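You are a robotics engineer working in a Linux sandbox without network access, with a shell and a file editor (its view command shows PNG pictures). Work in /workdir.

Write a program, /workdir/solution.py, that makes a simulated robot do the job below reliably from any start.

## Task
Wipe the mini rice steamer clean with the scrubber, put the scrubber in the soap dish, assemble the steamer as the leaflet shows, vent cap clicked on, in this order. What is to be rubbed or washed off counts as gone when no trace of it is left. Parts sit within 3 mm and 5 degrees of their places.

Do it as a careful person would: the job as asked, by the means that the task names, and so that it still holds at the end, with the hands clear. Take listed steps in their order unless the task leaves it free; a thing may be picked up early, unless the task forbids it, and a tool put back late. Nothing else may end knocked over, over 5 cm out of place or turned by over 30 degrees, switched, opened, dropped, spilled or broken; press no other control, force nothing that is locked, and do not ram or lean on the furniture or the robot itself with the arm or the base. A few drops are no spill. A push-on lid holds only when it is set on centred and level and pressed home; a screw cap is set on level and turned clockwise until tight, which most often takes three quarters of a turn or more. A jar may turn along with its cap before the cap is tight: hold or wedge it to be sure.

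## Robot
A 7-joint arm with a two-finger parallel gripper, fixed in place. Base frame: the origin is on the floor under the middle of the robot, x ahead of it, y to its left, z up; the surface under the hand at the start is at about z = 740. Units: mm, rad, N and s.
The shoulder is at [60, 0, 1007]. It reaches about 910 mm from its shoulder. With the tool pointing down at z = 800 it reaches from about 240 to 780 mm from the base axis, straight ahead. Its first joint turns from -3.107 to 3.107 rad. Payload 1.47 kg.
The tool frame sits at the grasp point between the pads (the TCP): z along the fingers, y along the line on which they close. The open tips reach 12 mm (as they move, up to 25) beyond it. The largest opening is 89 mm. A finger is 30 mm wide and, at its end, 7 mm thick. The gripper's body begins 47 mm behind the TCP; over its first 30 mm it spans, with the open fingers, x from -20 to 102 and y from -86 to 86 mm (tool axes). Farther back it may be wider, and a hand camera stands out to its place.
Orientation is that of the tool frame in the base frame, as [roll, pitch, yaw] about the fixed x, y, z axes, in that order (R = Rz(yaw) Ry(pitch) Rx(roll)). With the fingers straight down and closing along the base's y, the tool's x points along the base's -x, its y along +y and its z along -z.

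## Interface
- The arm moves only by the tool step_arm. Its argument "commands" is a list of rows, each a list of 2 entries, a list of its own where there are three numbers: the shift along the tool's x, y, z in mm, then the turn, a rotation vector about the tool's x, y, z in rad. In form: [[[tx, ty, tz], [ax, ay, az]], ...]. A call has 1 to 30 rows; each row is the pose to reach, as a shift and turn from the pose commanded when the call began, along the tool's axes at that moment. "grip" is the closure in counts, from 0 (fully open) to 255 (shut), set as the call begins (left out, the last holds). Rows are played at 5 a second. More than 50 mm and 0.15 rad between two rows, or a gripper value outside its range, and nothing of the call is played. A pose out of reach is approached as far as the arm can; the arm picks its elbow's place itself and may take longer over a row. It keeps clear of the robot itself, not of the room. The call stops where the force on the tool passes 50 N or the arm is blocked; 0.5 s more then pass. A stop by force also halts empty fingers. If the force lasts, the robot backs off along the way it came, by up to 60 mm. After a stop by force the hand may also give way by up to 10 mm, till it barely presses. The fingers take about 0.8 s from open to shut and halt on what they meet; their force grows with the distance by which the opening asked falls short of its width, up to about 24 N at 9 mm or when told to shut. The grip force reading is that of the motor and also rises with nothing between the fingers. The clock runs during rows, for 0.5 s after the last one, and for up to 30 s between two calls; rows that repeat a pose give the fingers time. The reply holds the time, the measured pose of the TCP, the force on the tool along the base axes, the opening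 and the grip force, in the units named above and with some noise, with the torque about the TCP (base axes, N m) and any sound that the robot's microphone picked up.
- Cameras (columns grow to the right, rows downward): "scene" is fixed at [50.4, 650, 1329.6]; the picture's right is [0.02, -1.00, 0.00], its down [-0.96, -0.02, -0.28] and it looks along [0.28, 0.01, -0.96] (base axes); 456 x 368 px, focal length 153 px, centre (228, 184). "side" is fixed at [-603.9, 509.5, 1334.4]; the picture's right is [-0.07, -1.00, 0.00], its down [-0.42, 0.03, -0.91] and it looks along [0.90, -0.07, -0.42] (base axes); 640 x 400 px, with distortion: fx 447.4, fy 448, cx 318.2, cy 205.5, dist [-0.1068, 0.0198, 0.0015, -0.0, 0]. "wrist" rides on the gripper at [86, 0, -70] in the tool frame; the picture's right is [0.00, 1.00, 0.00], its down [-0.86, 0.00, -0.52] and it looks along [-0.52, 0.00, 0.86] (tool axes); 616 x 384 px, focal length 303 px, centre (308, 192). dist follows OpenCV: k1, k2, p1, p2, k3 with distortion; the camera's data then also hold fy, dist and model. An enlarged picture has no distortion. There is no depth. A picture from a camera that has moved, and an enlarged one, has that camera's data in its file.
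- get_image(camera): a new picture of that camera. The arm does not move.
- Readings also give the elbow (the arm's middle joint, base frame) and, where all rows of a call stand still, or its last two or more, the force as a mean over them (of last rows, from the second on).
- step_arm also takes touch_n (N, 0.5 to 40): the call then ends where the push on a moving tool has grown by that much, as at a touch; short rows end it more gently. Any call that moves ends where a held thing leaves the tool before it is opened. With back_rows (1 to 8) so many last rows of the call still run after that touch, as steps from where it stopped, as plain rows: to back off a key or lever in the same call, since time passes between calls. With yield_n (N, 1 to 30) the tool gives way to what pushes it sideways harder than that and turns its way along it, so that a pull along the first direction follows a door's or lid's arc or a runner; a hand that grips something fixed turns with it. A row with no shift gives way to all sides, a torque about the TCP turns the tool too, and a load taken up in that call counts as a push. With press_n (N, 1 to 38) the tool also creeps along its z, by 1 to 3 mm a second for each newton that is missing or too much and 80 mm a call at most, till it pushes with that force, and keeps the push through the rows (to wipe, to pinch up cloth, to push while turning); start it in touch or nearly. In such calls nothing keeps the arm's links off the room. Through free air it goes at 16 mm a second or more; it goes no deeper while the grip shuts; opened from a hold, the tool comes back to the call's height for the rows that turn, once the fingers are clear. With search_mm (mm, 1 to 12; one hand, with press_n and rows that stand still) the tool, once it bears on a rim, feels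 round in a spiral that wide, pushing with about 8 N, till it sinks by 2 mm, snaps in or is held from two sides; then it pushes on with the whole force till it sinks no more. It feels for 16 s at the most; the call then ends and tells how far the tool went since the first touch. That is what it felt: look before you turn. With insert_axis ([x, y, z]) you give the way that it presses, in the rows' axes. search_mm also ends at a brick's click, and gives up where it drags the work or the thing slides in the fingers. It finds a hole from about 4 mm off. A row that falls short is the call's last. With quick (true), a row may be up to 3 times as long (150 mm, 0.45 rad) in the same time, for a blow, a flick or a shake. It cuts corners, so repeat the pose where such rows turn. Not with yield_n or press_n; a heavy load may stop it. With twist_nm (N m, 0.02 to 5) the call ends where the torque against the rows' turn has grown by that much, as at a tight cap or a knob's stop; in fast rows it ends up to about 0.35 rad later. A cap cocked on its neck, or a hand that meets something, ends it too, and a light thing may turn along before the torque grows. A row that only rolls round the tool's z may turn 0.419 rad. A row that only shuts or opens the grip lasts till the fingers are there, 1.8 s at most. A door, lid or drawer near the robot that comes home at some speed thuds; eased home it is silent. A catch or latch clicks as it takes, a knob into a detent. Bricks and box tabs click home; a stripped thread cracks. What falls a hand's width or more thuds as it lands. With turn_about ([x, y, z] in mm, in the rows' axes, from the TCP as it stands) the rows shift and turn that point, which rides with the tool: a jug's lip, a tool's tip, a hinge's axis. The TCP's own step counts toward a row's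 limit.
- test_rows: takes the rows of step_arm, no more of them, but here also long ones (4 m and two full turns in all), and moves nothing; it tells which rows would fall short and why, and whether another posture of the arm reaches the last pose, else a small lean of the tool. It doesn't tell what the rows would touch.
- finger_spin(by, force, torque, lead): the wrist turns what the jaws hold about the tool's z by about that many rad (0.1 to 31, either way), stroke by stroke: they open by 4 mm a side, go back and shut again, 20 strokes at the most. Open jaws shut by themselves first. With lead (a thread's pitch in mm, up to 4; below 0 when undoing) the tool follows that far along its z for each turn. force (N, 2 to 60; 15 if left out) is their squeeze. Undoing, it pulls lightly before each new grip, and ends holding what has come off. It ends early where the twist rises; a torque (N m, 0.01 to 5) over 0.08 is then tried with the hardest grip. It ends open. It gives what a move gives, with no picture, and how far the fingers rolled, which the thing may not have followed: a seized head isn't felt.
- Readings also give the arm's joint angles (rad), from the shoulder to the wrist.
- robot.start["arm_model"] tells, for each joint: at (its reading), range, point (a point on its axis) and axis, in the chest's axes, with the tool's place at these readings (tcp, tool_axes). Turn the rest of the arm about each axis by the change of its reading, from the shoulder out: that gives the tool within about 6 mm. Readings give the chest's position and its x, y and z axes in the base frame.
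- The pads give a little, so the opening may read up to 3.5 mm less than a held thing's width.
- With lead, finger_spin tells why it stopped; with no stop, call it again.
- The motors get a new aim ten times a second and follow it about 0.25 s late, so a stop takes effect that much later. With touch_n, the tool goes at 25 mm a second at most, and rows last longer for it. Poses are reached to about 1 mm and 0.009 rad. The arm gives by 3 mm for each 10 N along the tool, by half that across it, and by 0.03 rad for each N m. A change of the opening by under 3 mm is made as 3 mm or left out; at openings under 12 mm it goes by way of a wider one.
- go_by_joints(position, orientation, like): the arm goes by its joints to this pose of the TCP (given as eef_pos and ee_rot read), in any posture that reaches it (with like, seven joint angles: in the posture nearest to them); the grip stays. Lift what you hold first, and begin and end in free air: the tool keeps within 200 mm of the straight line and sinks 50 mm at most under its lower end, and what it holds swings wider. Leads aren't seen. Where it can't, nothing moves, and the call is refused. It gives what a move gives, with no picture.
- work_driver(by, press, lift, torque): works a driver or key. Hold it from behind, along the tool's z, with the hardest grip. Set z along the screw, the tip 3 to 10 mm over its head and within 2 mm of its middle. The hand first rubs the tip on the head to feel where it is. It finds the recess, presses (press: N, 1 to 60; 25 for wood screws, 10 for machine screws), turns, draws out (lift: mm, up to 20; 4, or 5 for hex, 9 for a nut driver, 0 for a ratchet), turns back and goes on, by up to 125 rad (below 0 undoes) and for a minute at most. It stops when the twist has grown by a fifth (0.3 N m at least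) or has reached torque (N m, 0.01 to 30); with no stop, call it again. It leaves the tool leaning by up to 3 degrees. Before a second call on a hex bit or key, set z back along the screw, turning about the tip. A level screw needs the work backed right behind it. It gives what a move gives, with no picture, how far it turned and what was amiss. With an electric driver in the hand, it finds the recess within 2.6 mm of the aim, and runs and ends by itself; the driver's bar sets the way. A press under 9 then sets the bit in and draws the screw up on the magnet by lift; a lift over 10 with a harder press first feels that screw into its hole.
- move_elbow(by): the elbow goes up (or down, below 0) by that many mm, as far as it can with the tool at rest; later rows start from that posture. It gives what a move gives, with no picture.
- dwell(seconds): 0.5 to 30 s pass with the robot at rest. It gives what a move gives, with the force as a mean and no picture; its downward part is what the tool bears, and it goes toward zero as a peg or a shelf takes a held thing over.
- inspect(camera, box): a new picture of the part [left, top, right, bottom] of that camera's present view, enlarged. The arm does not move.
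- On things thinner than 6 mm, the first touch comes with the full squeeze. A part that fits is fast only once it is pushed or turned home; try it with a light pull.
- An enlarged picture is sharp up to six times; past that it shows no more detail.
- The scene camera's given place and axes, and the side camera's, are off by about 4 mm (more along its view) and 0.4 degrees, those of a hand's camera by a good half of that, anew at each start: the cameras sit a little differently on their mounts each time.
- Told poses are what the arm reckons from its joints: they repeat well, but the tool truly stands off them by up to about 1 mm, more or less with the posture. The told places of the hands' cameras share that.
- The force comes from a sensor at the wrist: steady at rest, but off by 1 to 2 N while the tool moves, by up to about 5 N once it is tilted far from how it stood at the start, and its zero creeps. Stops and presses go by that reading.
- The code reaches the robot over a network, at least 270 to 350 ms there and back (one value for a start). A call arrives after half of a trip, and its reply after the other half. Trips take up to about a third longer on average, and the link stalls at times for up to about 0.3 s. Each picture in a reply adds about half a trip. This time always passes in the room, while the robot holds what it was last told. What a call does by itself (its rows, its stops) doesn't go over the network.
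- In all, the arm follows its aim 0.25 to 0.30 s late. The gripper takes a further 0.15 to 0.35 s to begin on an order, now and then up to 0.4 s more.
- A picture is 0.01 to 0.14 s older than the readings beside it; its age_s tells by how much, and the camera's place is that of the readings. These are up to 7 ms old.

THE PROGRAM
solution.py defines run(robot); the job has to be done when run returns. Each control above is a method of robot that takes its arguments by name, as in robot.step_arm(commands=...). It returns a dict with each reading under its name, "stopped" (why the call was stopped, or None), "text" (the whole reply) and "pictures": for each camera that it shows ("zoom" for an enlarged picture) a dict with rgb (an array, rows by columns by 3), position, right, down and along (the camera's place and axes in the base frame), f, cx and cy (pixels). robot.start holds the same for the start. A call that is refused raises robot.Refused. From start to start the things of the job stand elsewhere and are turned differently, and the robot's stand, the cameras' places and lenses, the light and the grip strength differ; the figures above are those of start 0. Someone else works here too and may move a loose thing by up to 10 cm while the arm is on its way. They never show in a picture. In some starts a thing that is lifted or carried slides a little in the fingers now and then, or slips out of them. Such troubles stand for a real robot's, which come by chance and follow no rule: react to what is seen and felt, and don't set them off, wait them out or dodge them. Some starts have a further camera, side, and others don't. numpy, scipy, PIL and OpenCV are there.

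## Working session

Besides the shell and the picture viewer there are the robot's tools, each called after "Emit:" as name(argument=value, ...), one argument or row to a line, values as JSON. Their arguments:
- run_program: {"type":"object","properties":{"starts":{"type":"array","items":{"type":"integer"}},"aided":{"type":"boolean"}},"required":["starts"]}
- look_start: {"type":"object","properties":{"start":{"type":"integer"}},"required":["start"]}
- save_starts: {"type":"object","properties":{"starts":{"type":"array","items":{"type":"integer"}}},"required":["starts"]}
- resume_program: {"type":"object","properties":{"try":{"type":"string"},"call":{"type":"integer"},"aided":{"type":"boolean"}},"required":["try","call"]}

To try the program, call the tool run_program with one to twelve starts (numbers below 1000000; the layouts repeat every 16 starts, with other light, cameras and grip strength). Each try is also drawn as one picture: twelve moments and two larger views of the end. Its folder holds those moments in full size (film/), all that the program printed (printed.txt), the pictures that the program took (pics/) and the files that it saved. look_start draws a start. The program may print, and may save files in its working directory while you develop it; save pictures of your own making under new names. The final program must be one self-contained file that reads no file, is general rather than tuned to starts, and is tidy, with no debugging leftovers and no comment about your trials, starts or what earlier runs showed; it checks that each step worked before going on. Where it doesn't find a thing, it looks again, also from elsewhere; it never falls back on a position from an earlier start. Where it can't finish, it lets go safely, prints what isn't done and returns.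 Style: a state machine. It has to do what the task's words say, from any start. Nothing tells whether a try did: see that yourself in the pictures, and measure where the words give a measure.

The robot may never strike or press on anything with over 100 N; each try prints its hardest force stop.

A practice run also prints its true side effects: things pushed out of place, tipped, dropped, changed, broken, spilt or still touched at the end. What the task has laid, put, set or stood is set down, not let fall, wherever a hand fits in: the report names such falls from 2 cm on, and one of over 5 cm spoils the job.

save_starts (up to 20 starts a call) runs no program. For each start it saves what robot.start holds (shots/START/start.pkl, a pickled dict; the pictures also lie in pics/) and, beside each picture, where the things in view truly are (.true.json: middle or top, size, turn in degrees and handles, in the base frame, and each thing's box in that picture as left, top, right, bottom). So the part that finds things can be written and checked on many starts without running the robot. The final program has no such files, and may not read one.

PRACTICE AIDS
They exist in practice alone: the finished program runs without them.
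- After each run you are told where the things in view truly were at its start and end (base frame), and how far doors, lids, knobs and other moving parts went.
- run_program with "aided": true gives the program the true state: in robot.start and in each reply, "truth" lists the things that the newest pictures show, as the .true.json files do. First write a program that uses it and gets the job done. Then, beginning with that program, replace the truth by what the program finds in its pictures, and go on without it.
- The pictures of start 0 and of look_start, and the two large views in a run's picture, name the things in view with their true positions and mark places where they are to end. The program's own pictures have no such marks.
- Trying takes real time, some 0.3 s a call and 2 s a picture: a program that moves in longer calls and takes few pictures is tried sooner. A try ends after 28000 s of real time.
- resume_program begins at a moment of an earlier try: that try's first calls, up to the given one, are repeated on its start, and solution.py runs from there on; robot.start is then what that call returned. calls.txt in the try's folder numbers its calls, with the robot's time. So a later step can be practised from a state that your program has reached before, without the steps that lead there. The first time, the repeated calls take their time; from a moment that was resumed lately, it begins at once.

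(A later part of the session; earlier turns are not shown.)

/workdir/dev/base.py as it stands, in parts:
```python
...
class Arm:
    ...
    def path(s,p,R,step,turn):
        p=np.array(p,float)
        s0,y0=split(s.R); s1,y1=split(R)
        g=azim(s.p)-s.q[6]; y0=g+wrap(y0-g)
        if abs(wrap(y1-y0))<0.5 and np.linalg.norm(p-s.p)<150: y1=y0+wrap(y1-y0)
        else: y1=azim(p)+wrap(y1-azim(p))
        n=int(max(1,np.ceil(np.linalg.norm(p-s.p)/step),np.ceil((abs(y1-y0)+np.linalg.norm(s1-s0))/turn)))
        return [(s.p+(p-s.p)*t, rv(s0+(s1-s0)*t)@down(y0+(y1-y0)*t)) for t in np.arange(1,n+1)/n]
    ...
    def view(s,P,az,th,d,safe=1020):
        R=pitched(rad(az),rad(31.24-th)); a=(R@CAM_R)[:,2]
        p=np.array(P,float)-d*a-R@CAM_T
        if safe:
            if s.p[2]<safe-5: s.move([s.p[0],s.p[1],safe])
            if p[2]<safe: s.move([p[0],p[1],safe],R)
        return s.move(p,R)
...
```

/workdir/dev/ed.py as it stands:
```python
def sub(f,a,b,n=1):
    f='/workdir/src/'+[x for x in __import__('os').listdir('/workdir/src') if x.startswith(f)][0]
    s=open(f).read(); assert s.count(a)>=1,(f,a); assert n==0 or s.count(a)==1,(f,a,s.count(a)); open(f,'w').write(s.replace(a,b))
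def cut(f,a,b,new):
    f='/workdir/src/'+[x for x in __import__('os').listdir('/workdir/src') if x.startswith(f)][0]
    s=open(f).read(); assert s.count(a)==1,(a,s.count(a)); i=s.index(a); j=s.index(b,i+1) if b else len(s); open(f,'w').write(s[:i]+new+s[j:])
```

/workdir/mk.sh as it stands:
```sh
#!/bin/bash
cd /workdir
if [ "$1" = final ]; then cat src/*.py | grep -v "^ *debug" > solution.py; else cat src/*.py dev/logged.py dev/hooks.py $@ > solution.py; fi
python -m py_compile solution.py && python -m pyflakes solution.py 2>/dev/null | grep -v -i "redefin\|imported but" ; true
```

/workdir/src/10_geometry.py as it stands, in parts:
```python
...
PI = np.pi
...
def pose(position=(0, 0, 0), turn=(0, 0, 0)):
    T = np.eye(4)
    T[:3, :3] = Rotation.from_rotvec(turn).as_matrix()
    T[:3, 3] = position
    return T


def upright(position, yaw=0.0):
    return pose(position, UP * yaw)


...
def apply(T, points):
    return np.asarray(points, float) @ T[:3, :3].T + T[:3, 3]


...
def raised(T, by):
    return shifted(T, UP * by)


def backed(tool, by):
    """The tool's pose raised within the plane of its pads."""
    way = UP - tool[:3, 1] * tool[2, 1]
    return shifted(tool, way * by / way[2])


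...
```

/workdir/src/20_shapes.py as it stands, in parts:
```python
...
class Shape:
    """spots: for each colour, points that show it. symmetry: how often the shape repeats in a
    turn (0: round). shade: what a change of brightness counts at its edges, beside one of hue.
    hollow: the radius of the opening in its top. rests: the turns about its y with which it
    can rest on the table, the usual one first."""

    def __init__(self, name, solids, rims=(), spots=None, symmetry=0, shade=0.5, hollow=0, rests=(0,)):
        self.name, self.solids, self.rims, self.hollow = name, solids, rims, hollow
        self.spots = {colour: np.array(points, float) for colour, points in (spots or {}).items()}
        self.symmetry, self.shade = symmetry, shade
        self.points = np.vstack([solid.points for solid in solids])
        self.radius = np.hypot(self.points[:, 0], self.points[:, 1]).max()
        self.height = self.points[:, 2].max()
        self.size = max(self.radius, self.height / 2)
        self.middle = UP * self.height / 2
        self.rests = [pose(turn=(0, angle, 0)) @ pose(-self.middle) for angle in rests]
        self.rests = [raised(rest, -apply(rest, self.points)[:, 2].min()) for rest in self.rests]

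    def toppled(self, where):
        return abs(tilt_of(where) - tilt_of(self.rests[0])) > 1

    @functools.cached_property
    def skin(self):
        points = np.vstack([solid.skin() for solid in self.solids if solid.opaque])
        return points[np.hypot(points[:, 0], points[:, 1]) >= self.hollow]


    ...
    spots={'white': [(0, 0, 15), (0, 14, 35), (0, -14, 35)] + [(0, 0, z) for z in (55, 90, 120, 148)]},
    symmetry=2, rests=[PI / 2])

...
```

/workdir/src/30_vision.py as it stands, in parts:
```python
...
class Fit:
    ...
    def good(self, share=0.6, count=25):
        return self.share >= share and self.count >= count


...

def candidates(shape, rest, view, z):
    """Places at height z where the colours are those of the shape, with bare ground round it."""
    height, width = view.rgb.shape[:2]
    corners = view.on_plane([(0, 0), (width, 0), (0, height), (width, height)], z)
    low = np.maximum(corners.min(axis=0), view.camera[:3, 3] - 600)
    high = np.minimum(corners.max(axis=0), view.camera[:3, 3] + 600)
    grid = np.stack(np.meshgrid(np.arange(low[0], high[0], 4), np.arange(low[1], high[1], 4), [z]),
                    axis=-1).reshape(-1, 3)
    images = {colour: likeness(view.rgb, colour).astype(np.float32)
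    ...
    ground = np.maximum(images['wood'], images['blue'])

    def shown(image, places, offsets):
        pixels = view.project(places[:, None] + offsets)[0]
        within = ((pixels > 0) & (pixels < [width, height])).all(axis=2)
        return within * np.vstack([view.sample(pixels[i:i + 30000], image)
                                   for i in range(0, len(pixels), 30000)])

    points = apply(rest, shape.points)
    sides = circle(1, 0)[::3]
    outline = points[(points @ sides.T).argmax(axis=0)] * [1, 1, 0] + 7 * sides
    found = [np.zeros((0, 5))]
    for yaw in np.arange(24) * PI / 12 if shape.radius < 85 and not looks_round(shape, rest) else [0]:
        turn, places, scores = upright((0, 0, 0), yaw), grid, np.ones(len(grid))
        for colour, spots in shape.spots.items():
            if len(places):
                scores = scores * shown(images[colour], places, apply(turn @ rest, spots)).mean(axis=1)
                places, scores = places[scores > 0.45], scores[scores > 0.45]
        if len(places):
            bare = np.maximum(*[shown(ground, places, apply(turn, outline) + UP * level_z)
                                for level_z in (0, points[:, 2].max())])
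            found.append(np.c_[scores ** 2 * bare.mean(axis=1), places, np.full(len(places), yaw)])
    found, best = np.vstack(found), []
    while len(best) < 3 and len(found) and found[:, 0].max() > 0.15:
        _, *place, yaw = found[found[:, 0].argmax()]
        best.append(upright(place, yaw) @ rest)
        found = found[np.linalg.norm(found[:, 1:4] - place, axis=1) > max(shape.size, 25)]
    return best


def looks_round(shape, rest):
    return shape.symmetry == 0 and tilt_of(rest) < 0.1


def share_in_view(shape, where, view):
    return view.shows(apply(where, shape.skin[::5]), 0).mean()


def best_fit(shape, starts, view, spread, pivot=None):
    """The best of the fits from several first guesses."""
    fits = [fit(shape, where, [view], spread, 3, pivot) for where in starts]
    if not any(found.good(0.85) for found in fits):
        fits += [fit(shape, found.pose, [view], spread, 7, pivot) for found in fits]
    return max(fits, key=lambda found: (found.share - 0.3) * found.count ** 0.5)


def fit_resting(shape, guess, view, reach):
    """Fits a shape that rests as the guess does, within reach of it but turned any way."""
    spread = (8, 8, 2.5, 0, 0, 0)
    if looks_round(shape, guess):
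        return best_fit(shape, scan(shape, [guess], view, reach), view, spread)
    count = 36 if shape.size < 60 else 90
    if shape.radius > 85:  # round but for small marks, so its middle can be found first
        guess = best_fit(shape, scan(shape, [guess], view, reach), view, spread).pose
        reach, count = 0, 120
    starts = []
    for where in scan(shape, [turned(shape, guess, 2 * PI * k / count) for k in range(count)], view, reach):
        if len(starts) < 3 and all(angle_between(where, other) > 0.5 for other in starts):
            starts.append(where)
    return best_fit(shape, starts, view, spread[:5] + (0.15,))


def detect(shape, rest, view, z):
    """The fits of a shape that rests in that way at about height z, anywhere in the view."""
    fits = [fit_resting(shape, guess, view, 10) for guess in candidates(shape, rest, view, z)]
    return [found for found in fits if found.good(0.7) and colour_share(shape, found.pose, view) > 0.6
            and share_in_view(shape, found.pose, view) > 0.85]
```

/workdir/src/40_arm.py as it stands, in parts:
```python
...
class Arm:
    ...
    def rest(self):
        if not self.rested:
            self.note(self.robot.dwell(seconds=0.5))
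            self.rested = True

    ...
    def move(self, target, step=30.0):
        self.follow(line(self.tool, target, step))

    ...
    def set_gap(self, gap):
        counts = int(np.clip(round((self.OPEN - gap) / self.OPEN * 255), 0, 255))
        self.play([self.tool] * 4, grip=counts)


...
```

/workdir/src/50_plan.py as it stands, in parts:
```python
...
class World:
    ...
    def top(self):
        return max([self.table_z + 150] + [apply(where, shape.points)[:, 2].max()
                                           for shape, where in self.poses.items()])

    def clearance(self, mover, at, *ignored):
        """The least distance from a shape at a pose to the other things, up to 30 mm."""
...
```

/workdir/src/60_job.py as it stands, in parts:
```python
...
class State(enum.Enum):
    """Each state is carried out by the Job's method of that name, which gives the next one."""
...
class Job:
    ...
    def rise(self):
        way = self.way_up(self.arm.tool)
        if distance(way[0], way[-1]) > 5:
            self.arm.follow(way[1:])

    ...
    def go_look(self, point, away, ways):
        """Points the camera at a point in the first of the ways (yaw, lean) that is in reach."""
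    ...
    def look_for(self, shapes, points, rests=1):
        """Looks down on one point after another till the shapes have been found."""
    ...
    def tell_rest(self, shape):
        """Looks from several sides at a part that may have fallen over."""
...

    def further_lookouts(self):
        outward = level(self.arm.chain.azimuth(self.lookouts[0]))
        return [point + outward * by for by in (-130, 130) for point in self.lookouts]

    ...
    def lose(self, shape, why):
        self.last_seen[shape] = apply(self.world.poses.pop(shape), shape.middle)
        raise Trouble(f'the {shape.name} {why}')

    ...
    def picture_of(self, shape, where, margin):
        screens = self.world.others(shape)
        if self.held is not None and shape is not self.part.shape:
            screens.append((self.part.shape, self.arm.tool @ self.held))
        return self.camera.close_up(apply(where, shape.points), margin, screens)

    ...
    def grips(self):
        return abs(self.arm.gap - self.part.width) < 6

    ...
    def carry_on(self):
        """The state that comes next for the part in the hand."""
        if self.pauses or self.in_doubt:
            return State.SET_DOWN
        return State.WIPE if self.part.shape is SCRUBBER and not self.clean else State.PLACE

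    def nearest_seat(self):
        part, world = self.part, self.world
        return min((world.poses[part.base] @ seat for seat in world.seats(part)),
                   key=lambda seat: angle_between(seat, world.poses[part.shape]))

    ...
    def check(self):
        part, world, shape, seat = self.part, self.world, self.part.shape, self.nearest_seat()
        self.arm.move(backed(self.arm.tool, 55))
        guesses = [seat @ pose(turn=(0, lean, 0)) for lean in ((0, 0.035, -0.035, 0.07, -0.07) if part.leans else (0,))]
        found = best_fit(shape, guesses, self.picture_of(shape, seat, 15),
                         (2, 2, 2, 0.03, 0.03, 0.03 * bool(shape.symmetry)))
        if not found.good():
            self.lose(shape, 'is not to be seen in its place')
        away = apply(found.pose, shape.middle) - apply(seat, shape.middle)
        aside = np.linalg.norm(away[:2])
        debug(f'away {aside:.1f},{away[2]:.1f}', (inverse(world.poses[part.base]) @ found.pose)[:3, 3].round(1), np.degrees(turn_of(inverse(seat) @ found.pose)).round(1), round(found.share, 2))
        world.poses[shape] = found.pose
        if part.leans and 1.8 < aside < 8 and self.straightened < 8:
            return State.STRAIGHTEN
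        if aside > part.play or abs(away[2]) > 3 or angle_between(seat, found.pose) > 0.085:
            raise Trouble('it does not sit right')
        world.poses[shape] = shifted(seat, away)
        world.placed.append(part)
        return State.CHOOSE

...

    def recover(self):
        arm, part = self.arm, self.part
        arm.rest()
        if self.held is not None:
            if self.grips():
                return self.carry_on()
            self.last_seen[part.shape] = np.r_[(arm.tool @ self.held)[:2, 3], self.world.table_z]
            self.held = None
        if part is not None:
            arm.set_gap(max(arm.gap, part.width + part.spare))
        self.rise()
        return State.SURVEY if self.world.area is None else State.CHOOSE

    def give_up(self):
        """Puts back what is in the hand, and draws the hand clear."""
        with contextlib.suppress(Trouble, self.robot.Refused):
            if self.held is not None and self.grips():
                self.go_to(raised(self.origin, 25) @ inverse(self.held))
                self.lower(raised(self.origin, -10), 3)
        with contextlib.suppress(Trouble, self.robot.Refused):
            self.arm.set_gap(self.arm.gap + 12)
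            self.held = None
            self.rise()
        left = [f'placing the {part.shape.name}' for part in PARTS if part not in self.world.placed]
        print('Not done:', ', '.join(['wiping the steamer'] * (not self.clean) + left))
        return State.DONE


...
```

```bash
cd /workdir && cat dev/logged.py dev/hooks.py dev/drop.py dev/x.py dev/ed.py; cat dev/dg.py; ls dev
```

```text
np.set_printoptions(precision=2,suppress=True,linewidth=200)
LOG=open('log.txt','w',buffering=1)
def log(*a): print(*a,file=LOG)
class Logged:
    def __init__(s,r): s._r=r; s.start=r.start; s.Refused=r.Refused; s.n=0; s.truth={}; s.pics=0
    def __getattr__(s,name):
        f=getattr(s._r,name)
        def call(**k):
            o={a:(len(b) if a=='commands' else b) for a,b in k.items() if a not in('position','orientation','like')}
            try: r=f(**k)
            except s.Refused as e: log('  REFUSED',name,o,e,k.get('position'),k.get('like')); raise
            s.n+=1
            for t in r.get('truth') or []: s.truth[t['name']]=t
            if 'eef_pos' in r:
                extra=[l for l in r['text'].split('\n') if l.split(':')[0] not in ('time','eef_pos','ee_rot','force','torque','finger_gap','grip_force','joint angles','elbow','mean force',"joints allow a turn about the tool's z of",'chest position','chest axes') and l.strip()]
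                log('  %d %.0fs'%(s.n,r['time']),name,o,r['eef_pos'],'F',r['force'],'M',r['torque'],'gap',r['finger_gap'],'gf',r['grip_force'],('q %s'%np.array(r['joint angles']) if name=='go_by_joints' or r['stopped'] else ''),'STOP' if r['stopped'] else '',' | '.join(extra)[:330])
            else: log('  %d'%s.n,name,o)
            return r
        return call
import pickle, os, sys, traceback, io
os.makedirs('ov',exist_ok=True); os.makedirs('st',exist_ok=True)
def overlay(v,items,txt=''):
    im=np.clip(v.rgb[...,::-1],0,255).astype(np.uint8).copy()
    for shape,where in items:
        p,q,n,ok=match(shape,where,v,0.8)
        if len(p):
            r=np.abs(misses(v,where,p,q,n))
            for u,o,e in zip(v.project(apply(where,p))[0],ok,r):
                cv2.circle(im,tuple(np.round(u*16).astype(int).tolist()),20,(0,255,0) if o and e<.6 else (255,0,255),-1,cv2.LINE_AA,4)
    cv2.putText(im,txt,(3,30),0,.5,(0,255,255),1); return im
_fit=fit; NF=[0]; RESUME=None; PATCH=None; STOP_AFTER=None
TN={'scrubber':'scrubber','steamer':'mini rice steamer','soap dish':'wand dish','pot':'mini steamer pot','basket':'steam basket','sealing ring':'sealing ring','lid':'mini steamer lid','valve':'steam valve','drip cup':'drip cup','paddle holder':'paddle holder','paddle':'mini rice paddle','vent cap':'vent cap'}
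def tr(shape):
    t=JOB.robot.truth.get(TN[shape.name])
    return '' if not t else 'T %s y%s t%s z%s'%(t.get('centre',t.get('top')),t.get('yaw'),t.get('tilt'),t.get('foot_top_z'))
def record(who,shape,guess,views,f,spread,reach,pivot):
    NF[0]+=1; d=inverse(guess)@f.pose; B=np.eye(4) if pivot is None else pivot
    name='%03d_%s_%s'%(NF[0],who,shape.name.split()[-1]); m=apply(f.pose,shape.middle)
    log('FIT',name,'%.2f n%d'%(f.share,f.count),m.round(1),'y%.1f t%.1f'%(np.degrees(yaw_of(f.pose)),np.degrees(tilt_of(f.pose))),'d',(B[:3,:3].T@(m-apply(guess,shape.middle))).round(1),np.degrees(B[:3,:3].T@guess[:3,:3]@turn_of(d)).round(1),tr(shape))
    cv2.imwrite('ov/'+name+'.jpg',overlay(views[-1],[(shape,f.pose)],'%.2f'%f.share),[1,92])
    v=views[-1]
    pickle.dump(dict(rgb=cv2.imencode('.png',np.clip(v.rgb,0,255).astype(np.uint8))[1],f=v.focal,c=v.centre,cam=v.camera,screens=[(s.name,w) for s,w in v.screens],shape=shape.name,guess=guess,pose=f.pose,spread=spread,reach=reach,pivot=pivot,gap=JOB.arm.gap,tool=JOB.arm.tool),open('ov/'+name+'.pkl','wb'))
def fit(shape,guess,views,spread,reach,pivot=None):
    f=_fit(shape,guess,views,spread,reach,pivot); who=sys._getframe(1).f_code.co_name
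    if who not in ('best_fit','<listcomp>'): record(who,shape,guess,views,f,spread,reach,pivot)
    return f
_best_fit=best_fit
def best_fit(shape,starts,view,spread,pivot=None):
    f=_best_fit(shape,starts,view,spread,pivot); who=sys._getframe(1).f_code.co_name
    if who!='fit_resting': record(who,shape,starts[0],[view],f,spread,3,pivot)
    return f
def debug_plate(view,rgb,red):
    NF[0]+=1; a=np.clip(rgb[::-1,:,::-1],0,255).astype(np.uint8); b=np.clip(red[::-1]*1500+100,0,255).astype(np.uint8)
    im=np.zeros((384,616+384,3),np.uint8); v=np.clip(view.rgb[...,::-1],0,255).astype(np.uint8)[:384,:616]; im[:v.shape[0],:v.shape[1]]=v
    im[:363,616:616+363]=cv2.resize(b,None,fx=3,fy=3)[...,None]
    cv2.imwrite('ov/%03d_plate.png'%NF[0],im); np.save('ov/%03d_plate.npy'%NF[0],rgb); log('PLATE',NF[0],'max %.3f'%red.max(),'bright %.0f'%rgb.max(),[int((red>t).sum()) for t in (.02,.03,.04,.05,.08)])
_print=print
def print(*a,**k):
    if 'file' not in k: _print('>>',*a,file=LOG)
    _print(*a,**k)
class _P(pickle.Pickler):
    def persistent_id(s,o):
        if isinstance(o,Shape): return ('s',o.name)
        if isinstance(o,Part): return ('p',o.shape.name)
        if isinstance(o,Logged): return ('r','')
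        if isinstance(o,State): return ('e',o.value)
        if type(o) in (Job,Arm,Chain,Camera,World,Solid): return ('o',type(o).__name__,id(o),_dump(o.__dict__) if id(o) not in SEEN and not SEEN.add(id(o)) else None)
SEEN=set()
def _dump(o):
    b=io.BytesIO(); _P(b).dump(o); return b.getvalue()
def _load(b,robot,memo):
    class U(pickle.Unpickler):
        def persistent_load(s,p):
            if p[0]=='s': return next(x for x in SHAPES if x.name==p[1])
            if p[0]=='p': return next(x for x in PARTS if x.shape.name==p[1])
            if p[0]=='r': return robot
            if p[0]=='e': return State(p[1])
            if p[2] not in memo: memo[p[2]]=object.__new__(globals()[p[1]])
            if p[3] is not None: memo[p[2]].__dict__.update(_load(p[3],robot,memo))
            return memo[p[2]]
    return U(io.BytesIO(b)).load()
for _s in State:
    if _s is State.DONE: continue
    def _w(f,name):
        def g(self):
            log('==',name,self.part.shape.name if self.part else '','call',self.robot.n)
            SEEN.clear()
            if not os.path.exists('st/%d.pkl'%self.robot.n): open('st/%d.pkl'%self.robot.n,'wb').write(_dump((self,name)))
            try: r=f(self)
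            except Exception as e: log('!!',repr(e) if isinstance(e,Trouble) else traceback.format_exc()); raise
            if name=='survey':
                log('   ','; '.join('%s %s %.0f'%(s.name,w[:3,3].round(0),np.degrees(yaw_of(w))) for s,w in self.world.poses.items()))
            if STOP_AFTER and STOP_AFTER(self,name): return State.DONE
            return r
        return g
    setattr(Job,_s.value,_w(getattr(Job,_s.value),_s.value))
def run(robot):
    global JOB
    R=Logged(robot)
    if RESUME:
        JOB,name=_load(open(RESUME,'rb').read(),R,{}); R.n=int(os.path.basename(RESUME)[:-4])
        if PATCH: PATCH(JOB)
        JOB.run(State(name))
    else:
        JOB=Job(R); JOB.run()
def debug(*a): log('##',JOB.part.shape.name if JOB.part else '',*a)
# dev only: lets each listed part fall; h<0: shuts the fingers again at once; (h,tilt): tilts it first
_mh=Job.measure_held
def _drop(self):
    n=self.part.shape.name if self.part else ''
    if sys._getframe(1).f_code.co_name=='pick' and DROP.get(n):
        h=DROP[n].pop(0); a=self.arm; tilt=0
        if isinstance(h,tuple): h,tilt=h
        low=apply(a.tool@self.held,self.part.shape.points)[:,2].min()-self.world.table_z-3
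        a.move(raised(a.tool,abs(h)-low))
        if tilt: a.move(a.tool@pose(turn=(0,tilt,0)))
        a.set_gap(a.gap+5)
        if h>0: a.move(raised(a.tool,40))
        a.set_gap(0)
        r=self.robot.get_image(camera='scene'); log('DROPPED',n,h,tr(self.part.shape))
    return _mh(self)
Job.measure_held=_drop
DROP={'valve':[(30,0.9)],'vent cap':[(30,1.0)],'drip cup':[(20,0.8)],'paddle holder':[(20,0.8)]}
MOST_FAILURES=4
def sub(f,a,b,n=1):
    f='/workdir/src/'+[x for x in __import__('os').listdir('/workdir/src') if x.startswith(f)][0]
    s=open(f).read(); assert s.count(a)>=1,(f,a); assert n==0 or s.count(a)==1,(f,a,s.count(a)); open(f,'w').write(s.replace(a,b))
def cut(f,a,b,new):
    f='/workdir/src/'+[x for x in __import__('os').listdir('/workdir/src') if x.startswith(f)][0]
    s=open(f).read(); assert s.count(a)==1,(a,s.count(a)); i=s.index(a); j=s.index(b,i+1) if b else len(s); open(f,'w').write(s[:i]+new+s[j:])
# digest of runs: troubles, slides, slips, final checks
import sys,glob,re,numpy as np
for pat in sys.argv[1:]:
  for d in sorted(glob.glob(f'/workdir/runs/{pat}*')):
    out=[]; st=''; chk={}; last=None
    for l in open(d+'/log.txt'):
        if l.startswith('=='): st=l[3:].strip()
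        m=re.match(r'\s+(\d+) \d+s \w+ .*?\[([-\d., ]+)\] F',l)
        if m: call=m[1]; last=m[2]
        if 'left the tool' in l: out.append(f'  SLIP {st} @{call} [{last}]')
        elif l.startswith('!!'): out.append(f'  {st} @{call}: {l[3:].strip()[:110]}')
        elif 'REFUSED' in l or 'go_by_joints' in l: out.append(f'  gbj{"-refused" if "REFUSED" in l else ""} {st} @{call}')
        elif 'heard' in l and 'snap' not in l: out.append(f'  {l[l.index("heard"):].strip()[:30]} {st} @{call}')
        m=re.match(r'FIT (\d+)_measure_held_(\w+) ([\d.]+) n(\d+) .* d \[(.*?)\] \[(.*?)\]',l)
        if m:
            v=np.array(m[5].split(),float); a=np.array(m[6].split(),float)
            if np.linalg.norm(v)>2.8 or np.linalg.norm(a)>3 or float(m[3])<.7: out.append(f'  held {m[2]} #{m[1]} {m[3]} {v} {a}')
        m=re.match(r'FIT (\d+)_measure_base_(\w+) ([\d.]+) n(\d+) .* d \[(.*?)\] \[(.*?)\]',l)
        if m and (float(m[3])<.65 or np.linalg.norm(np.array(m[5].split(),float))>2.5): out.append(f'  base {m[2]} #{m[1]} {m[3]} [{m[5]}] {st}')
        m=re.match(r'## (.*) short by (.*)',l)
        if m: chk[m[1]]=m[2]
        m=re.match(r'## (.*) away (\S+) \[.*\] \[(.*)\] (\S+)',l)
        if m: chk[m[1]]=chk.get(m[1],'')+'/%s/%.0f°'%(m[2],np.linalg.norm(np.array(m[3].split(),float)))+('' if float(m[4])>.8 else '/'+m[4])
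    print(d.split('/')[-1],' '.join(k.split()[-1][:3]+':'+v for k,v in chk.items())); print('\n'.join(out))
b1.py
b2.py
b3.py
base.py
c1.py
c2.py
dg.py
drop.py
e1.py
e2.py
e3.py
e4.py
ed.py
h1.py
hooks.py
job.py
k1.py
k2.py
k3.py
k4.py
k5.py
kin.py
lg.sh
logged.py
m1.py
m2.py
m3.py
m4.py
m5.py
m6.py
m7.py
meas.py
mont.py
ov.py
p1.py
s9.py
vt.py
x.py
```

```bash
cd /workdir && sed -n 250,282p src/60_job.py; diff <(sed -n 1,1700p runs/021_start33/solution.py) <(cat src/*.py) | head -400
```

```text
        return (self.arm.tool @ self.held - goal)[2, 3]

    def let_go(self):
        arm, part = self.arm, self.part
        self.world.poses[part.shape] = arm.tool @ self.held
        dip = abs(arm.tool[2, 1]) * part.spare / 2  # of the lower finger as it opens
        if part.drop and dip > 2:
            arm.move(raised(arm.tool, dip))
        self.held = None
        arm.set_gap(part.width + part.spare)

    def carry_on(self):
        """The state that comes next for the part in the hand."""
        if self.pauses or self.in_doubt:
            return State.SET_DOWN
        return State.WIPE if self.part.shape is SCRUBBER and not self.clean else State.PLACE

    def nearest_seat(self):
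        part, world = self.part, self.world
        return min((world.poses[part.base] @ seat for seat in world.seats(part)),
                   key=lambda seat: angle_between(seat, world.poses[part.shape]))

    # ----- the states

    def survey(self):
        if not self.look_for([STEAMER], self.lookouts + self.further_lookouts()):
            raise Trouble('the steamer is not to be seen')
        self.calibrate()
        self.look_for(SHAPES, self.lookouts + self.further_lookouts())
        self.world.note_area()
        return State.CHOOSE

    def choose(self):
235a236,238
>     def toppled(self, where):
>         return abs(tilt_of(where) - tilt_of(self.rests[0])) > 1
> 
265c268
<     spots={'green': [(0, 0, z) for z in (35, 65, 100, 115, 128)]}, shade=0.25)
---
>     spots={'green': [(0, 0, z) for z in (35, 65, 100, 115, 128)]}, shade=0.25, rests=(0, 1.675))
302c305
<     spots={'red': [(0, 0, 10), (3, 0, 18), (-3, 0, 18)]}, shade=0.2)
---
>     spots={'red': [(0, 0, 10), (3, 0, 18), (-3, 0, 18)]}, shade=0.2, rests=(0, PI / 2))
306c309
<     {'grey': circle(15, 26.6)[::6]})
---
>     {'grey': circle(15, 26.6)[::6]}, rests=(0, PI / 2))
311c314
<     spots={'teal': [(0, y, z) for y in (-16, 0, 16) for z in (15, 32)]}, symmetry=2, shade=0.3)
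---
>     {'teal': [(0, y, z) for y in (-16, 0, 16) for z in (15, 32)]}, symmetry=2, shade=0.3, rests=(0, 1.536))
322c325,326
<     {'slate': [(-4, y, z) for y in (-20, 0, 20) for z in (30, 52)]}, symmetry=1, shade=0.7)
---
>     {'slate': [(-4, y, z) for y in (-20, 0, 20) for z in (30, 52)]}, symmetry=1, shade=0.7,
>     rests=(0, PI / 2, -PI / 2))
526,527c530,531
<     def good(self, share=0.6):
<         return self.share >= share and self.count >= 25
---
>     def good(self, share=0.6, count=25):
>         return self.share >= share and self.count >= count
958a963
>     creep: float = 0.0   # how far it shifts along its y as the fingers open
980c985
<          spare=18, drop=9, sag=0.3),
---
>          spare=18, drop=9, sag=0.3, creep=0.8),
986c991
<     Part(VALVE, LID, pose((*SOCKET, 29.7)), 12, (0, 0, 16.5), 18.4, 4),
---
>     Part(VALVE, LID, pose((*SOCKET, 29.7)), 12, (0, 0, 16.5), 18.4, 8, drop=3),
1017c1022
<         self.vacated = []    # (point, radius) of flat places where a part has stood
---
>         self.vacated = {}    # for each shape, the flat place where it has stood
1102c1107
<                           for roll in part.rolls if abs(pitch) <= part.most_pitch]
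---
>                           for roll in part.rolls if abs(pitch) <= part.most_pitch or part.shape.toppled(where)]
1142,1146c1147,1152
<         options = []
<         for point, radius in self.vacated:
<             for yaw in np.arange(12) * PI / 6 if radius > part.shape.size - 7 else []:
<                 where = upright(point, yaw) @ part.shape.rests[0]
<                 if self.clearance(part.shape, where, part.shape) > 15:
---
>         shape, options = part.shape, []
>         foot = np.linalg.norm(apply(shape.rests[0], shape.points)[:, :2], axis=1).max()
>         for other, point in self.vacated.items():
>             for yaw in np.arange(12) * PI / 6 if other.radius > 0.88 * foot else []:
>                 where = upright(point, yaw) @ shape.rests[0]
>                 if self.clearance(shape, where, shape) > 15:
1148c1154
<         return sorted(options, key=lambda option: option[0])[:10]
---
>         return sorted(options, key=lambda option: option[0])
1151,1152c1157,1163
<         return cheapest([(cost + self.cost(raised(where, 6) @ inverse(held), part.opening, 60, part.shape), where)
<                          for cost, where in pauses])
---
>         """(cost, pose) of the best of those places for a part that is held in that way."""
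>         best = (np.inf, None)
>         for cost, where in pauses:
>             if cost < best[0]:
>                 cost += self.cost(raised(where, 6) @ inverse(held), part.opening, 60, part.shape)
>                 best = cheapest([best, (cost, where)])
>         return best
1210a1222
>     stained &= rgb[..., 0] > 0.93 * median_filter(rgb[..., 0], 9)  # not the dark groove in the plate
1231a1244
>         self.taken = None      # the same, as it was at first
1294c1307
<     def look_for(self, shapes, points):
---
>     def look_for(self, shapes, points, rests=1):
1301c1314,1315
<                     fits = [found for found in detect(shape, shape.rests[0], view, self.world.table_z + 2)
---
>                     z = self.world.table_z + 2 * (shape not in (STEAMER, DISH))  # parts may be on a tray
>                     fits = [found for rest in shape.rests[:rests] for found in detect(shape, rest, view, z)
1307a1322,1336
>     def tell_rest(self, shape):
>         """Looks from several sides at a part that may have fallen over."""
>         where, views = self.world.poses[shape], []
>         middle = apply(where, shape.middle)
>         for way in (0, STRAIGHT_DOWN), (2.1, 0), (0, 0), (-2.1, 0):
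>             if self.go_look(middle, 230, [way]):
>                 views.append(self.picture_of(shape, where, 25))
>         ground = upright((*middle[:2], self.world.table_z + 2))
>         guesses = [fit_resting(shape, ground @ rest, view, 10).pose for rest in shape.rests for view in views[:1]]
>         fits = [fit(shape, turned(shape, guess, yaw), views, (3, 3, 2.5, 0.02, 0.02, 0.05), 4)
>                 for guess in guesses for yaw in (0, PI)]
>         debug('rests', [(round(f.share, 2), f.count) for f in fits])
>         if fits:
>             self.world.poses[shape] = max(fits, key=lambda found: found.share).pose
> 
1329a1359,1362
>     def give_back(self, why):
>         self.pauses = [(0, self.origin)]
>         raise Trouble(why)
> 
1350c1383
<             if found is None or other.good(found.share + 0.12):
---
>             if found is None or other.good(found.share + 0.12, 15):
1352c1385
<             if found.good(0.8):
---
>             if found.good(0.8, 15):
1354,1355c1387,1388
<         if not found.good(0.5):
<             raise Trouble('it does not show clearly in the hand')
---
>         if not found.good(0.5, 15):
>             self.give_back('it does not show clearly in the hand')
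1356a1390,1391
>         if (apply(self.held, part.pinch) - apply(self.taken, part.pinch))[2] > 13:
>             self.give_back('it has slid too far')
1428c1463,1464
<         if not self.look_for(wanted, points + [point + aside for point in self.lookouts + self.further_lookouts()]):
---
>         points += [point + aside for point in self.lookouts + self.further_lookouts()]
>         if not self.look_for(wanted, points, rests=None):
1429a1466,1468
>         for shape in wanted:
>             if len(shape.rests) > 1:
>                 self.tell_rest(shape)
1454c1493
<         if cost > 8:
---
>         if cost > 8 or shape.toppled(where):
1465c1504,1505
<         first = fit(shape, where, [far], (6, 6, 2.5, 0, 0, 0.1 * bool(shape.symmetry)), 6)
---
>         turns = not looks_round(shape, where)
>         first = fit(shape, where, [far], (6, 6, 2.5, 0, 0, 0.1 * turns), 6)
1470c1510
<         spread = (2, 2, 1.5, 0, 0, 0.03 * bool(shape.symmetry))
---
>         spread = (2, 2, 1.5, 0, 0, 0.03 * turns)
1478a1519,1520
>             if tilt_of(where) < 0.1:
>                 world.vacated[shape] = where[:3, 3]
1491,1493c1533
<         self.held = inverse(arm.tool) @ world.poses.pop(shape)
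<         if shape.radius > 70:
<             world.vacated.append((where[:3, 3], shape.radius))
---
>         self.held = self.taken = inverse(arm.tool) @ world.poses.pop(shape)
1494a1535
>         self.measure_held()
1542,1545c1583,1589
<         self.go_to(raised(goal, 60) @ inverse(self.held))
<         self.measure_held()
<         self.arm.move(raised(goal, 15) @ inverse(self.held))
<         if self.lower(goal, 3) > 12:
---
>         self.go_to(raised(goal, 50) @ inverse(self.held))
>         leeway = 35
>         with contextlib.suppress(Trouble):  # where it does not show, the touch alone has to do
>             self.measure_held()
>             leeway = 12
>         self.arm.move(raised(goal, leeway + 3) @ inverse(self.held))
>         if self.lower(goal, 3) > leeway:
1555,1556c1599
<             self.pauses = [(0, self.origin)]
<             raise Trouble('its place is out of reach with this grip')
---
>             self.give_back('its place is out of reach with this grip')
1572a1616
>         aside -= part.creep * (world.poses[part.base] @ seat)[:3, 1]
1648,1650c1692,1697
<         self.arm.rest()
<         if self.held is not None and not self.grips():
<             self.last_seen[self.part.shape] = (self.arm.tool @ self.held)[:3, 3] * [1, 1, 0] + UP * self.world.table_z
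---
>         arm, part = self.arm, self.part
>         arm.rest()
>         if self.held is not None:
>             if self.grips():
>                 return self.carry_on()
>             self.last_seen[part.shape] = np.r_[(arm.tool @ self.held)[:2, 3], self.world.table_z]
1652,1653c1699,1700
<         if self.held is None and self.part is not None:
<             self.arm.set_gap(max(self.arm.gap, self.part.width + self.part.spare))
---
>         if part is not None:
>             arm.set_gap(max(arm.gap, part.width + part.spare))
1655,1656d1701
<         if self.held is not None:
<             return self.carry_on()
1676,1700d1720
< np.set_printoptions(precision=2,suppress=True,linewidth=200)
< LOG=open('log.txt','w',buffering=1)
< def log(*a): print(*a,file=LOG)
< class Logged:
<     def __init__(s,r): s._r=r; s.start=r.start; s.Refused=r.Refused; s.n=0; s.truth={}; s.pics=0
<     def __getattr__(s,name):
<         f=getattr(s._r,name)
<         def call(**k):
<             o={a:(len(b) if a=='commands' else b) for a,b in k.items() if a not in('position','orientation','like')}
<             try: r=f(**k)
<             except s.Refused as e: log('  REFUSED',name,o,e,k.get('position'),k.get('like')); raise
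<             s.n+=1
<             for t in r.get('truth') or []: s.truth[t['name']]=t
<             if 'eef_pos' in r:
<                 extra=[l for l in r['text'].split('\n') if l.split(':')[0] not in ('time','eef_pos','ee_rot','force','torque','finger_gap','grip_force','joint angles','elbow','mean force',"joints allow a turn about the tool's z of",'chest position','chest axes') and l.strip()]
<                 log('  %d %.0fs'%(s.n,r['time']),name,o,r['eef_pos'],'F',r['force'],'M',r['torque'],'gap',r['finger_gap'],'gf',r['grip_force'],('q %s'%np.array(r['joint angles']) if name=='go_by_joints' or r['stopped'] else ''),'STOP' if r['stopped'] else '',' | '.join(extra)[:330])
<             else: log('  %d'%s.n,name,o)
<             return r
<         return call
< import pickle, os, sys, traceback, io
< os.makedirs('ov',exist_ok=True); os.makedirs('st',exist_ok=True)
< def overlay(v,items,txt=''):
<     im=np.clip(v.rgb[...,::-1],0,255).astype(np.uint8).copy()
<     for shape,where in items:
<         p,q,n,ok=match(shape,where,v,0.8)
```

```bash
cd /workdir && cp -r src /tmp/src_toppled && cat > /tmp/e.py <<'EOF'
import sys; sys.path.insert(0,'dev')
from ed import *
sub('20','''    hollow: the radius of the opening in its top. rests: the turns about its y with which it
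    can rest on the table, the usual one first."""

    def __init__(self, name, solids, rims=(), spots=None, symmetry=0, shade=0.5, hollow=0, rests=(0,)):''',
'''    hollow: the radius of the opening in its top. lies: whether it rests on its side."""

    def __init__(self, name, solids, rims=(), spots=None, symmetry=0, shade=0.5, hollow=0, lies=False):''')
cut('20',"        self.rests = [pose(turn","    @functools.cached_property",'''        rest = pose(turn=(0, lies * PI / 2, 0)) @ pose(-self.middle)
        self.rest = raised(rest, -apply(rest, self.points)[:, 2].min())

''')
sub('20',', rests=(0, 1.675)','')
sub('20',', rests=(0, PI / 2))',')',0)
sub('20',', rests=(0, 1.536)','')
sub('20',''', shade=0.7,
    rests=(0, PI / 2, -PI / 2))''',', shade=0.7)')
sub('20','rests=[PI / 2]','lies=True')
sub('30','def candidates(shape, rest, view, z):','def candidates(shape, view, z):')
sub('30','points = apply(rest, shape.points)','points = apply(shape.rest, shape.points)')
sub('30','if shape.radius < 85 and not looks_round(shape, rest) else [0]:','if shape.symmetry and shape.radius < 85 else [0]:')
sub('30','apply(turn @ rest, spots)','apply(turn @ shape.rest, spots)')
sub('30','upright(place, yaw) @ rest)','upright(place, yaw) @ shape.rest)')
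cut('30','def looks_round','def share_in_view','')
sub('30','if looks_round(shape, guess):','if not shape.symmetry:')
sub('30','''def detect(shape, rest, view, z):
    """The fits of a shape that rests in that way at about height z, anywhere in the view."""
    fits = [fit_resting(shape, guess, view, 10) for guess in candidates(shape, rest, view, z)]''','''def detect(shape, view, z):
    """The fits of a shape that rests at about height z, anywhere in the view."""
    fits = [fit_resting(shape, guess, view, 10) for guess in candidates(shape, view, z)]''')
sub('50',' or part.shape.toppled(where)]',']')
sub('50','shape.rests[0]','shape.rest',0)
sub('60','def look_for(self, shapes, points, rests=1):','def look_for(self, shapes, points):')
sub('60','''                    fits = [found for rest in shape.rests[:rests] for found in detect(shape, rest, view, z)
                            if self.world.clearance(shape, found.pose) > -4]''','''                    fits = [found for found in detect(shape, view, z)
                            if self.world.clearance(shape, found.pose) > -4]''')
cut('60','    def tell_rest','    def further_lookouts','')
sub('60',', rests=None)',')')
sub('60','''        for shape in wanted:
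            if len(shape.rests) > 1:
                self.tell_rest(shape)
''','')
sub('60',' or shape.toppled(where):',':')
sub('60','''        turns = not looks_round(shape, where)
''','''        turns = bool(shape.symmetry)
''')
EOF
python /tmp/e.py && grep -n "rests\|toppled\|looks_round" src/*.py; grep -n "rests\|detect(" dev/*.py | head -20
```

```text
src/20_shapes.py:99:    hollow: the radius of the opening in its top. lies: whether it rests on its side."""
src/30_vision.py:307:    """Fits a shape that rests as the guess does, within reach of it but turned any way."""
src/30_vision.py:323:    """The fits of a shape that rests at about height z, anywhere in the view."""
dev/c1.py:12:        if s is PADDLE: T=T@s.rests[0]
dev/c2.py:8:            t=time.time(); F=detect(s,np.eye(4),v,742); TT[s.name]+=time.time()-t
```

```bash
cd /workdir && for f in runs/0[01]*/log.txt runs/02[01]*/log.txt; do grep -H -B3 "left the tool" $f 2>/dev/null | grep -v "FIT" | cut -c1-260; done | head -60
```

```text
runs/015_start1/log.txt-  352 641s step_arm {'commands': 6, 'touch_n': 5} [533.3, -337.7, 770.3] F [-0.4, 0.0, -0.4] M [-0.01, -0.06, 0.01] gap 37.1 gf 0.1   
runs/015_start1/log.txt-  353 643s step_arm {'commands': 4, 'grip': 255} [533.2, -337.7, 770.5] F [-0.4, 0.0, 0.0] M [-0.03, -0.06, 0.01] gap 17.9 gf 28.4   
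runs/015_start1/log.txt:  354 645s step_arm {'commands': 4} [533.5, -337.7, 800.4] F [-0.6, -0.2, -0.8] M [0.02, -0.08, 0.0] gap 0.0 gf 20.1 q [-0.61  0.57 -0.01  1.75  0.01  0.82 -0.63] STOP stopped in row 4: the held thing left the tool; the commanded pose i
--
runs/015_start1/log.txt-  396 734s step_arm {'commands': 6, 'touch_n': 5} [342.5, 309.1, 774.4] F [-0.9, 0.3, -0.3] M [-0.03, -0.08, -0.02] gap 37.4 gf 0.1   
runs/015_start1/log.txt-  397 737s step_arm {'commands': 4, 'grip': 255} [342.5, 309.2, 774.6] F [-0.9, 0.3, -0.2] M [-0.03, -0.07, -0.01] gap 17.6 gf 27.8   
runs/015_start1/log.txt-  398 738s step_arm {'commands': 4} [341.9, 308.9, 804.1] F [-1.1, 0.2, -1.1] M [0.01, -0.06, -0.05] gap 17.6 gf 28.3   
runs/015_start1/log.txt:  399 741s step_arm {'commands': 10} [341.4, 308.7, 968.9] F [-0.9, 0.3, -0.2] M [-0.03, -0.05, -0.01] gap 0.0 gf 22.8 q [ 0.81  0.08 -0.32  2.02  0.61  1.48 -2.31] STOP stopped in row 9: the held thing left the tool; the commanded pose
runs/016_start2/log.txt-  190 376s dwell {'seconds': 0.5} [545.8, 331.5, 843.9] F [-0.5, 0.8, -0.1] M [-0.11, -0.07, 0.0] gap 33.1 gf 0.0   
runs/016_start2/log.txt-  191 378s step_arm {'commands': 8, 'touch_n': 5} [545.8, 330.7, 813.7] F [-0.4, 0.7, -0.2] M [-0.11, -0.06, 0.0] gap 33.1 gf 0.1   
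runs/016_start2/log.txt-  192 380s step_arm {'commands': 4, 'grip': 255} [545.6, 330.6, 813.6] F [-0.4, 0.6, -0.3] M [0.01, -0.28, 0.02] gap 13.9 gf 27.6   
runs/016_start2/log.txt:  193 382s step_arm {'commands': 4} [546.5, 330.6, 843.8] F [-0.4, 0.7, -0.1] M [-0.1, -0.04, -0.01] gap 0.0 gf 21.0 q [ 0.35  0.54  0.29  1.7  -0.19  0.93  0.22] STOP stopped in row 4: the held thing left the tool; the commanded pose i
runs/016_start5/log.txt-  118 264s step_arm {'commands': 11, 'touch_n': 5} [238.0, 167.9, 838.2] F [0.1, -0.7, -0.6] M [0.06, -0.05, 0.06] gap 35.4 gf 0.1   
runs/016_start5/log.txt-  119 266s step_arm {'commands': 4, 'grip': 255} [237.8, 167.9, 838.2] F [0.0, -0.5, -0.7] M [0.06, 0.05, 0.07] gap 9.9 gf 28.1   
runs/016_start5/log.txt-  120 268s step_arm {'commands': 4} [237.3, 168.4, 868.7] F [0.1, -0.6, -0.2] M [0.08, -0.21, 0.11] gap 6.1 gf 27.8   
runs/016_start5/log.txt:  121 269s step_arm {'commands': 8} [237.7, 167.9, 883.7] F [0.3, -0.4, -0.9] M [0.02, -0.04, 0.04] gap 0.0 gf 22.0 q [ 0.81 -0.92  0.29  3.05 -0.19  0.88 -0.19] STOP stopped in row 1: the held thing left the tool; the commanded pose is
--
runs/016_start5/log.txt-  431 780s step_arm {'commands': 6, 'touch_n': 5} [356.6, -446.8, 777.2] F [-0.4, -0.6, -0.9] M [0.08, 0.06, -0.14] gap 37.7 gf 0.0   
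runs/016_start5/log.txt-  432 782s step_arm {'commands': 4, 'grip': 255} [356.9, -446.7, 777.0] F [-0.5, -0.7, -1.3] M [0.1, 0.09, -0.15] gap 17.7 gf 27.9   
runs/016_start5/log.txt-  433 784s step_arm {'commands': 4} [356.3, -446.8, 806.9] F [-0.3, -0.8, -1.5] M [0.11, 0.1, -0.16] gap 17.7 gf 28.0   
runs/016_start5/log.txt:  434 786s step_arm {'commands': 10} [356.6, -446.5, 891.1] F [-0.3, -0.8, -0.5] M [0.1, 0.05, -0.16] gap 0.0 gf 22.9 q [-0.5   0.88 -0.41  1.15 -0.29  1.76  2.32] STOP stopped in row 5: the held thing left the tool; the commanded pose 
runs/016_start7/log.txt-  210 419s step_arm {'commands': 5, 'touch_n': 5} [488.7, -320.6, 782.0] F [0.1, -0.3, 1.1] M [0.04, 0.02, 0.0] gap 30.4 gf 0.0   
runs/016_start7/log.txt-  211 422s step_arm {'commands': 4, 'grip': 255} [488.7, -320.8, 783.3] F [0.5, -0.2, 3.3] M [0.0, -0.06, -0.01] gap 6.9 gf 28.1   
runs/016_start7/log.txt:  212 423s step_arm {'commands': 4} [488.7, -320.7, 799.7] F [0.4, -0.2, 0.5] M [0.03, 0.06, 0.0] gap 0.0 gf 22.3 q [-0.15  0.5  -0.52  1.96  0.35  0.77 -0.36] STOP stopped in row 3: the held thing left the tool; the commanded pose is n
--
runs/016_start7/log.txt-  243 480s step_arm {'commands': 5, 'touch_n': 5} [477.7, -312.6, 782.7] F [0.0, -0.3, 0.6] M [0.05, -0.01, -0.01] gap 30.4 gf 0.1   
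runs/016_start7/log.txt:  244 482s step_arm {'commands': 4, 'grip': 255} [477.5, -312.6, 782.8] F [-0.4, -0.4, 2.1] M [0.14, 0.03, 0.01] gap 0.0 gf 22.2 q [-0.16  0.5  -0.5   2.02  0.36  0.71 -0.11] STOP stopped in row 3: the held thing left the tool; the comm
--
runs/016_start7/log.txt-  260 510s dwell {'seconds': 0.5} [481.2, -315.9, 801.9] F [0.0, -0.3, 0.6] M [0.05, -0.01, -0.01] gap 29.9 gf 0.1   
runs/016_start7/log.txt-  261 512s step_arm {'commands': 5, 'touch_n': 5} [481.2, -316.2, 782.5] F [0.0, -0.4, 1.0] M [0.05, -0.01, -0.01] gap 29.9 gf 0.0   
runs/016_start7/log.txt-  262 514s step_arm {'commands': 4, 'grip': 255} [481.2, -316.2, 782.8] F [0.2, -0.7, 1.1] M [0.08, 0.02, -0.02] gap 7.1 gf 28.0   
runs/016_start7/log.txt:  263 516s step_arm {'commands': 4} [481.7, -316.3, 813.3] F [-0.1, -0.2, 0.8] M [0.02, -0.02, 0.0] gap 0.0 gf 21.8 q [-0.14  0.46 -0.54  1.99  0.33  0.79 -0.09] STOP stopped in row 4: the held thing left the tool; the commanded pose is
--
runs/016_start7/log.txt-  294 573s step_arm {'commands': 5, 'touch_n': 5} [567.1, -182.8, 781.8] F [0.0, -0.6, 1.1] M [0.09, -0.01, -0.01] gap 30.8 gf 0.0   
runs/016_start7/log.txt:  295 575s step_arm {'commands': 4, 'grip': 255} [567.0, -182.7, 782.3] F [-0.9, -0.3, 2.8] M [0.08, -0.03, 0.02] gap 0.0 gf 22.0 q [ 0.07  0.53 -0.44  1.95  0.33  0.73 -0.3 ] STOP stopped in row 4: the held thing left the tool; the com
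runs/018_start11/log.txt-  206 408s step_arm {'commands': 8, 'touch_n': 5} [152.4, 689.0, 813.7] F [0.1, 0.0, 0.3] M [0.01, 0.01, 0.02] gap 33.2 gf 0.0   
runs/018_start11/log.txt-  207 410s step_arm {'commands': 4, 'grip': 255} [152.5, 689.0, 813.7] F [-0.2, -0.2, 0.4] M [0.02, -0.01, 0.04] gap 14.0 gf 27.6   
runs/018_start11/log.txt:  208 411s step_arm {'commands': 4} [151.6, 689.7, 844.0] F [-0.1, 0.1, -0.1] M [-0.01, -0.02, 0.01] gap 0.0 gf 21.2 q [ 1.25  1.    0.39  0.93 -0.34  1.26  0.27] STOP stopped in row 4: the held thing left the tool; the commanded pose 
runs/018_start11/log.txt:!! Trouble('stopped in row 4: the held thing left the tool; the commanded pose is now the measured one')
runs/018_start11/log.txt:>> pick (lid): stopped in row 4: the held thing left the tool; the commanded pose is now the measured one
```

```bash
cd /workdir && cat > /tmp/e.py <<'EOF'
import sys; sys.path.insert(0,'dev')
from ed import *
cut('60','    def recover(self):','    def give_up(self):','''    def recover(self):
        arm, part, world = self.arm, self.part, self.world
        arm.rest()
        if self.held is not None and self.grips():
            return self.carry_on()
        lost, self.held = self.held, None
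        if part is not None:
            arm.set_gap(max(arm.gap, part.width + part.spare))
        if lost is not None:
            where = arm.tool @ lost
            self.last_seen[part.shape] = np.r_[where[:2, 3], world.table_z]
            to_seat = (world.poses[part.base] @ part.seat - where)[:3, 3]
            if np.linalg.norm(to_seat[:2]) < 15:  # it may have fallen into its place
                world.poses[part.shape] = raised(where, to_seat[2])
                if not part.clicks:
                    return State.CHECK
        self.rise()
        return State.SURVEY if world.area is None else State.CHOOSE

''')
cut('60','''        guesses = [seat @ pose(turn=(0, lean, 0))''','''        away = apply(found.pose, shape.middle)''','''        leans = (0, 0.035, -0.035, 0.07, -0.07) if part.leans else (0,)
        for turn in None, 0, 1.2, -1.2:
            if turn is not None:
                self.go_look(apply(seat, shape.middle), 150 + shape.size, [(turn, 0.27), (turn, 0)])
            found = best_fit(shape, [seat @ pose(turn=(0, lean, 0)) for lean in leans],
                             self.picture_of(shape, seat, 15), (2, 2, 2, 0.03, 0.03, 0.03 * bool(shape.symmetry)))
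            if found.good():
                break
        else:
            self.lose(shape, 'is not to be seen in its place')
''')
EOF
python /tmp/e.py && ./mk.sh && sed -n '/def check/,/def straighten/p' src/60_job.py
```

```text
    def check(self):
        part, world, shape, seat = self.part, self.world, self.part.shape, self.nearest_seat()
        self.arm.move(backed(self.arm.tool, 55))
        leans = (0, 0.035, -0.035, 0.07, -0.07) if part.leans else (0,)
        for turn in None, 0, 1.2, -1.2:
            if turn is not None:
                self.go_look(apply(seat, shape.middle), 150 + shape.size, [(turn, 0.27), (turn, 0)])
            found = best_fit(shape, [seat @ pose(turn=(0, lean, 0)) for lean in leans],
                             self.picture_of(shape, seat, 15), (2, 2, 2, 0.03, 0.03, 0.03 * bool(shape.symmetry)))
            if found.good():
                break
        else:
            self.lose(shape, 'is not to be seen in its place')
        away = apply(found.pose, shape.middle) - apply(seat, shape.middle)
        aside = np.linalg.norm(away[:2])
        debug(f'away {aside:.1f},{away[2]:.1f}', (inverse(world.poses[part.base]) @ found.pose)[:3, 3].round(1), np.degrees(turn_of(inverse(seat) @ found.pose)).round(1), round(found.share, 2))
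        world.poses[shape] = found.pose
        if part.leans and 1.8 < aside < 8 and self.straightened < 8:
            return State.STRAIGHTEN
        if aside > part.play or abs(away[2]) > 3 or angle_between(seat, found.pose) > 0.085:
            raise Trouble('it does not sit right')
        world.poses[shape] = shifted(seat, away)
        world.placed.append(part)
        return State.CHOOSE

    def straighten(self):
```

```bash
cd /workdir && cat > /tmp/e.py <<'EOF'
import sys; sys.path.insert(0,'dev')
from ed import *
cut('60','''    def check(self):''','''        away = apply(found.pose, shape.middle)''','''    def check(self):
        part, world, shape, seat = self.part, self.world, self.part.shape, self.nearest_seat()
        leans = (0, 0.035, -0.035, 0.07, -0.07) if part.leans else (0,)
        guesses = [seat @ pose(turn=(0, lean, 0)) for lean in leans]
        spread = (2, 2, 2, 0.03, 0.03, 0.03 * bool(shape.symmetry))
        self.arm.move(backed(self.arm.tool, 55))
        found = best_fit(shape, guesses, self.picture_of(shape, seat, 15), spread)
        for turn in 0, 1.2, -1.2:
            if not found.good() and self.go_look(apply(seat, shape.middle), 270, [(turn, 0.27), (turn, 0)]):
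                found = best_fit(shape, guesses, self.picture_of(shape, seat, 15), spread)
        if not found.good():
            self.lose(shape, 'is not to be seen in its place')
''')
EOF
python /tmp/e.py && ./mk.sh
```

```text
(no output)
```

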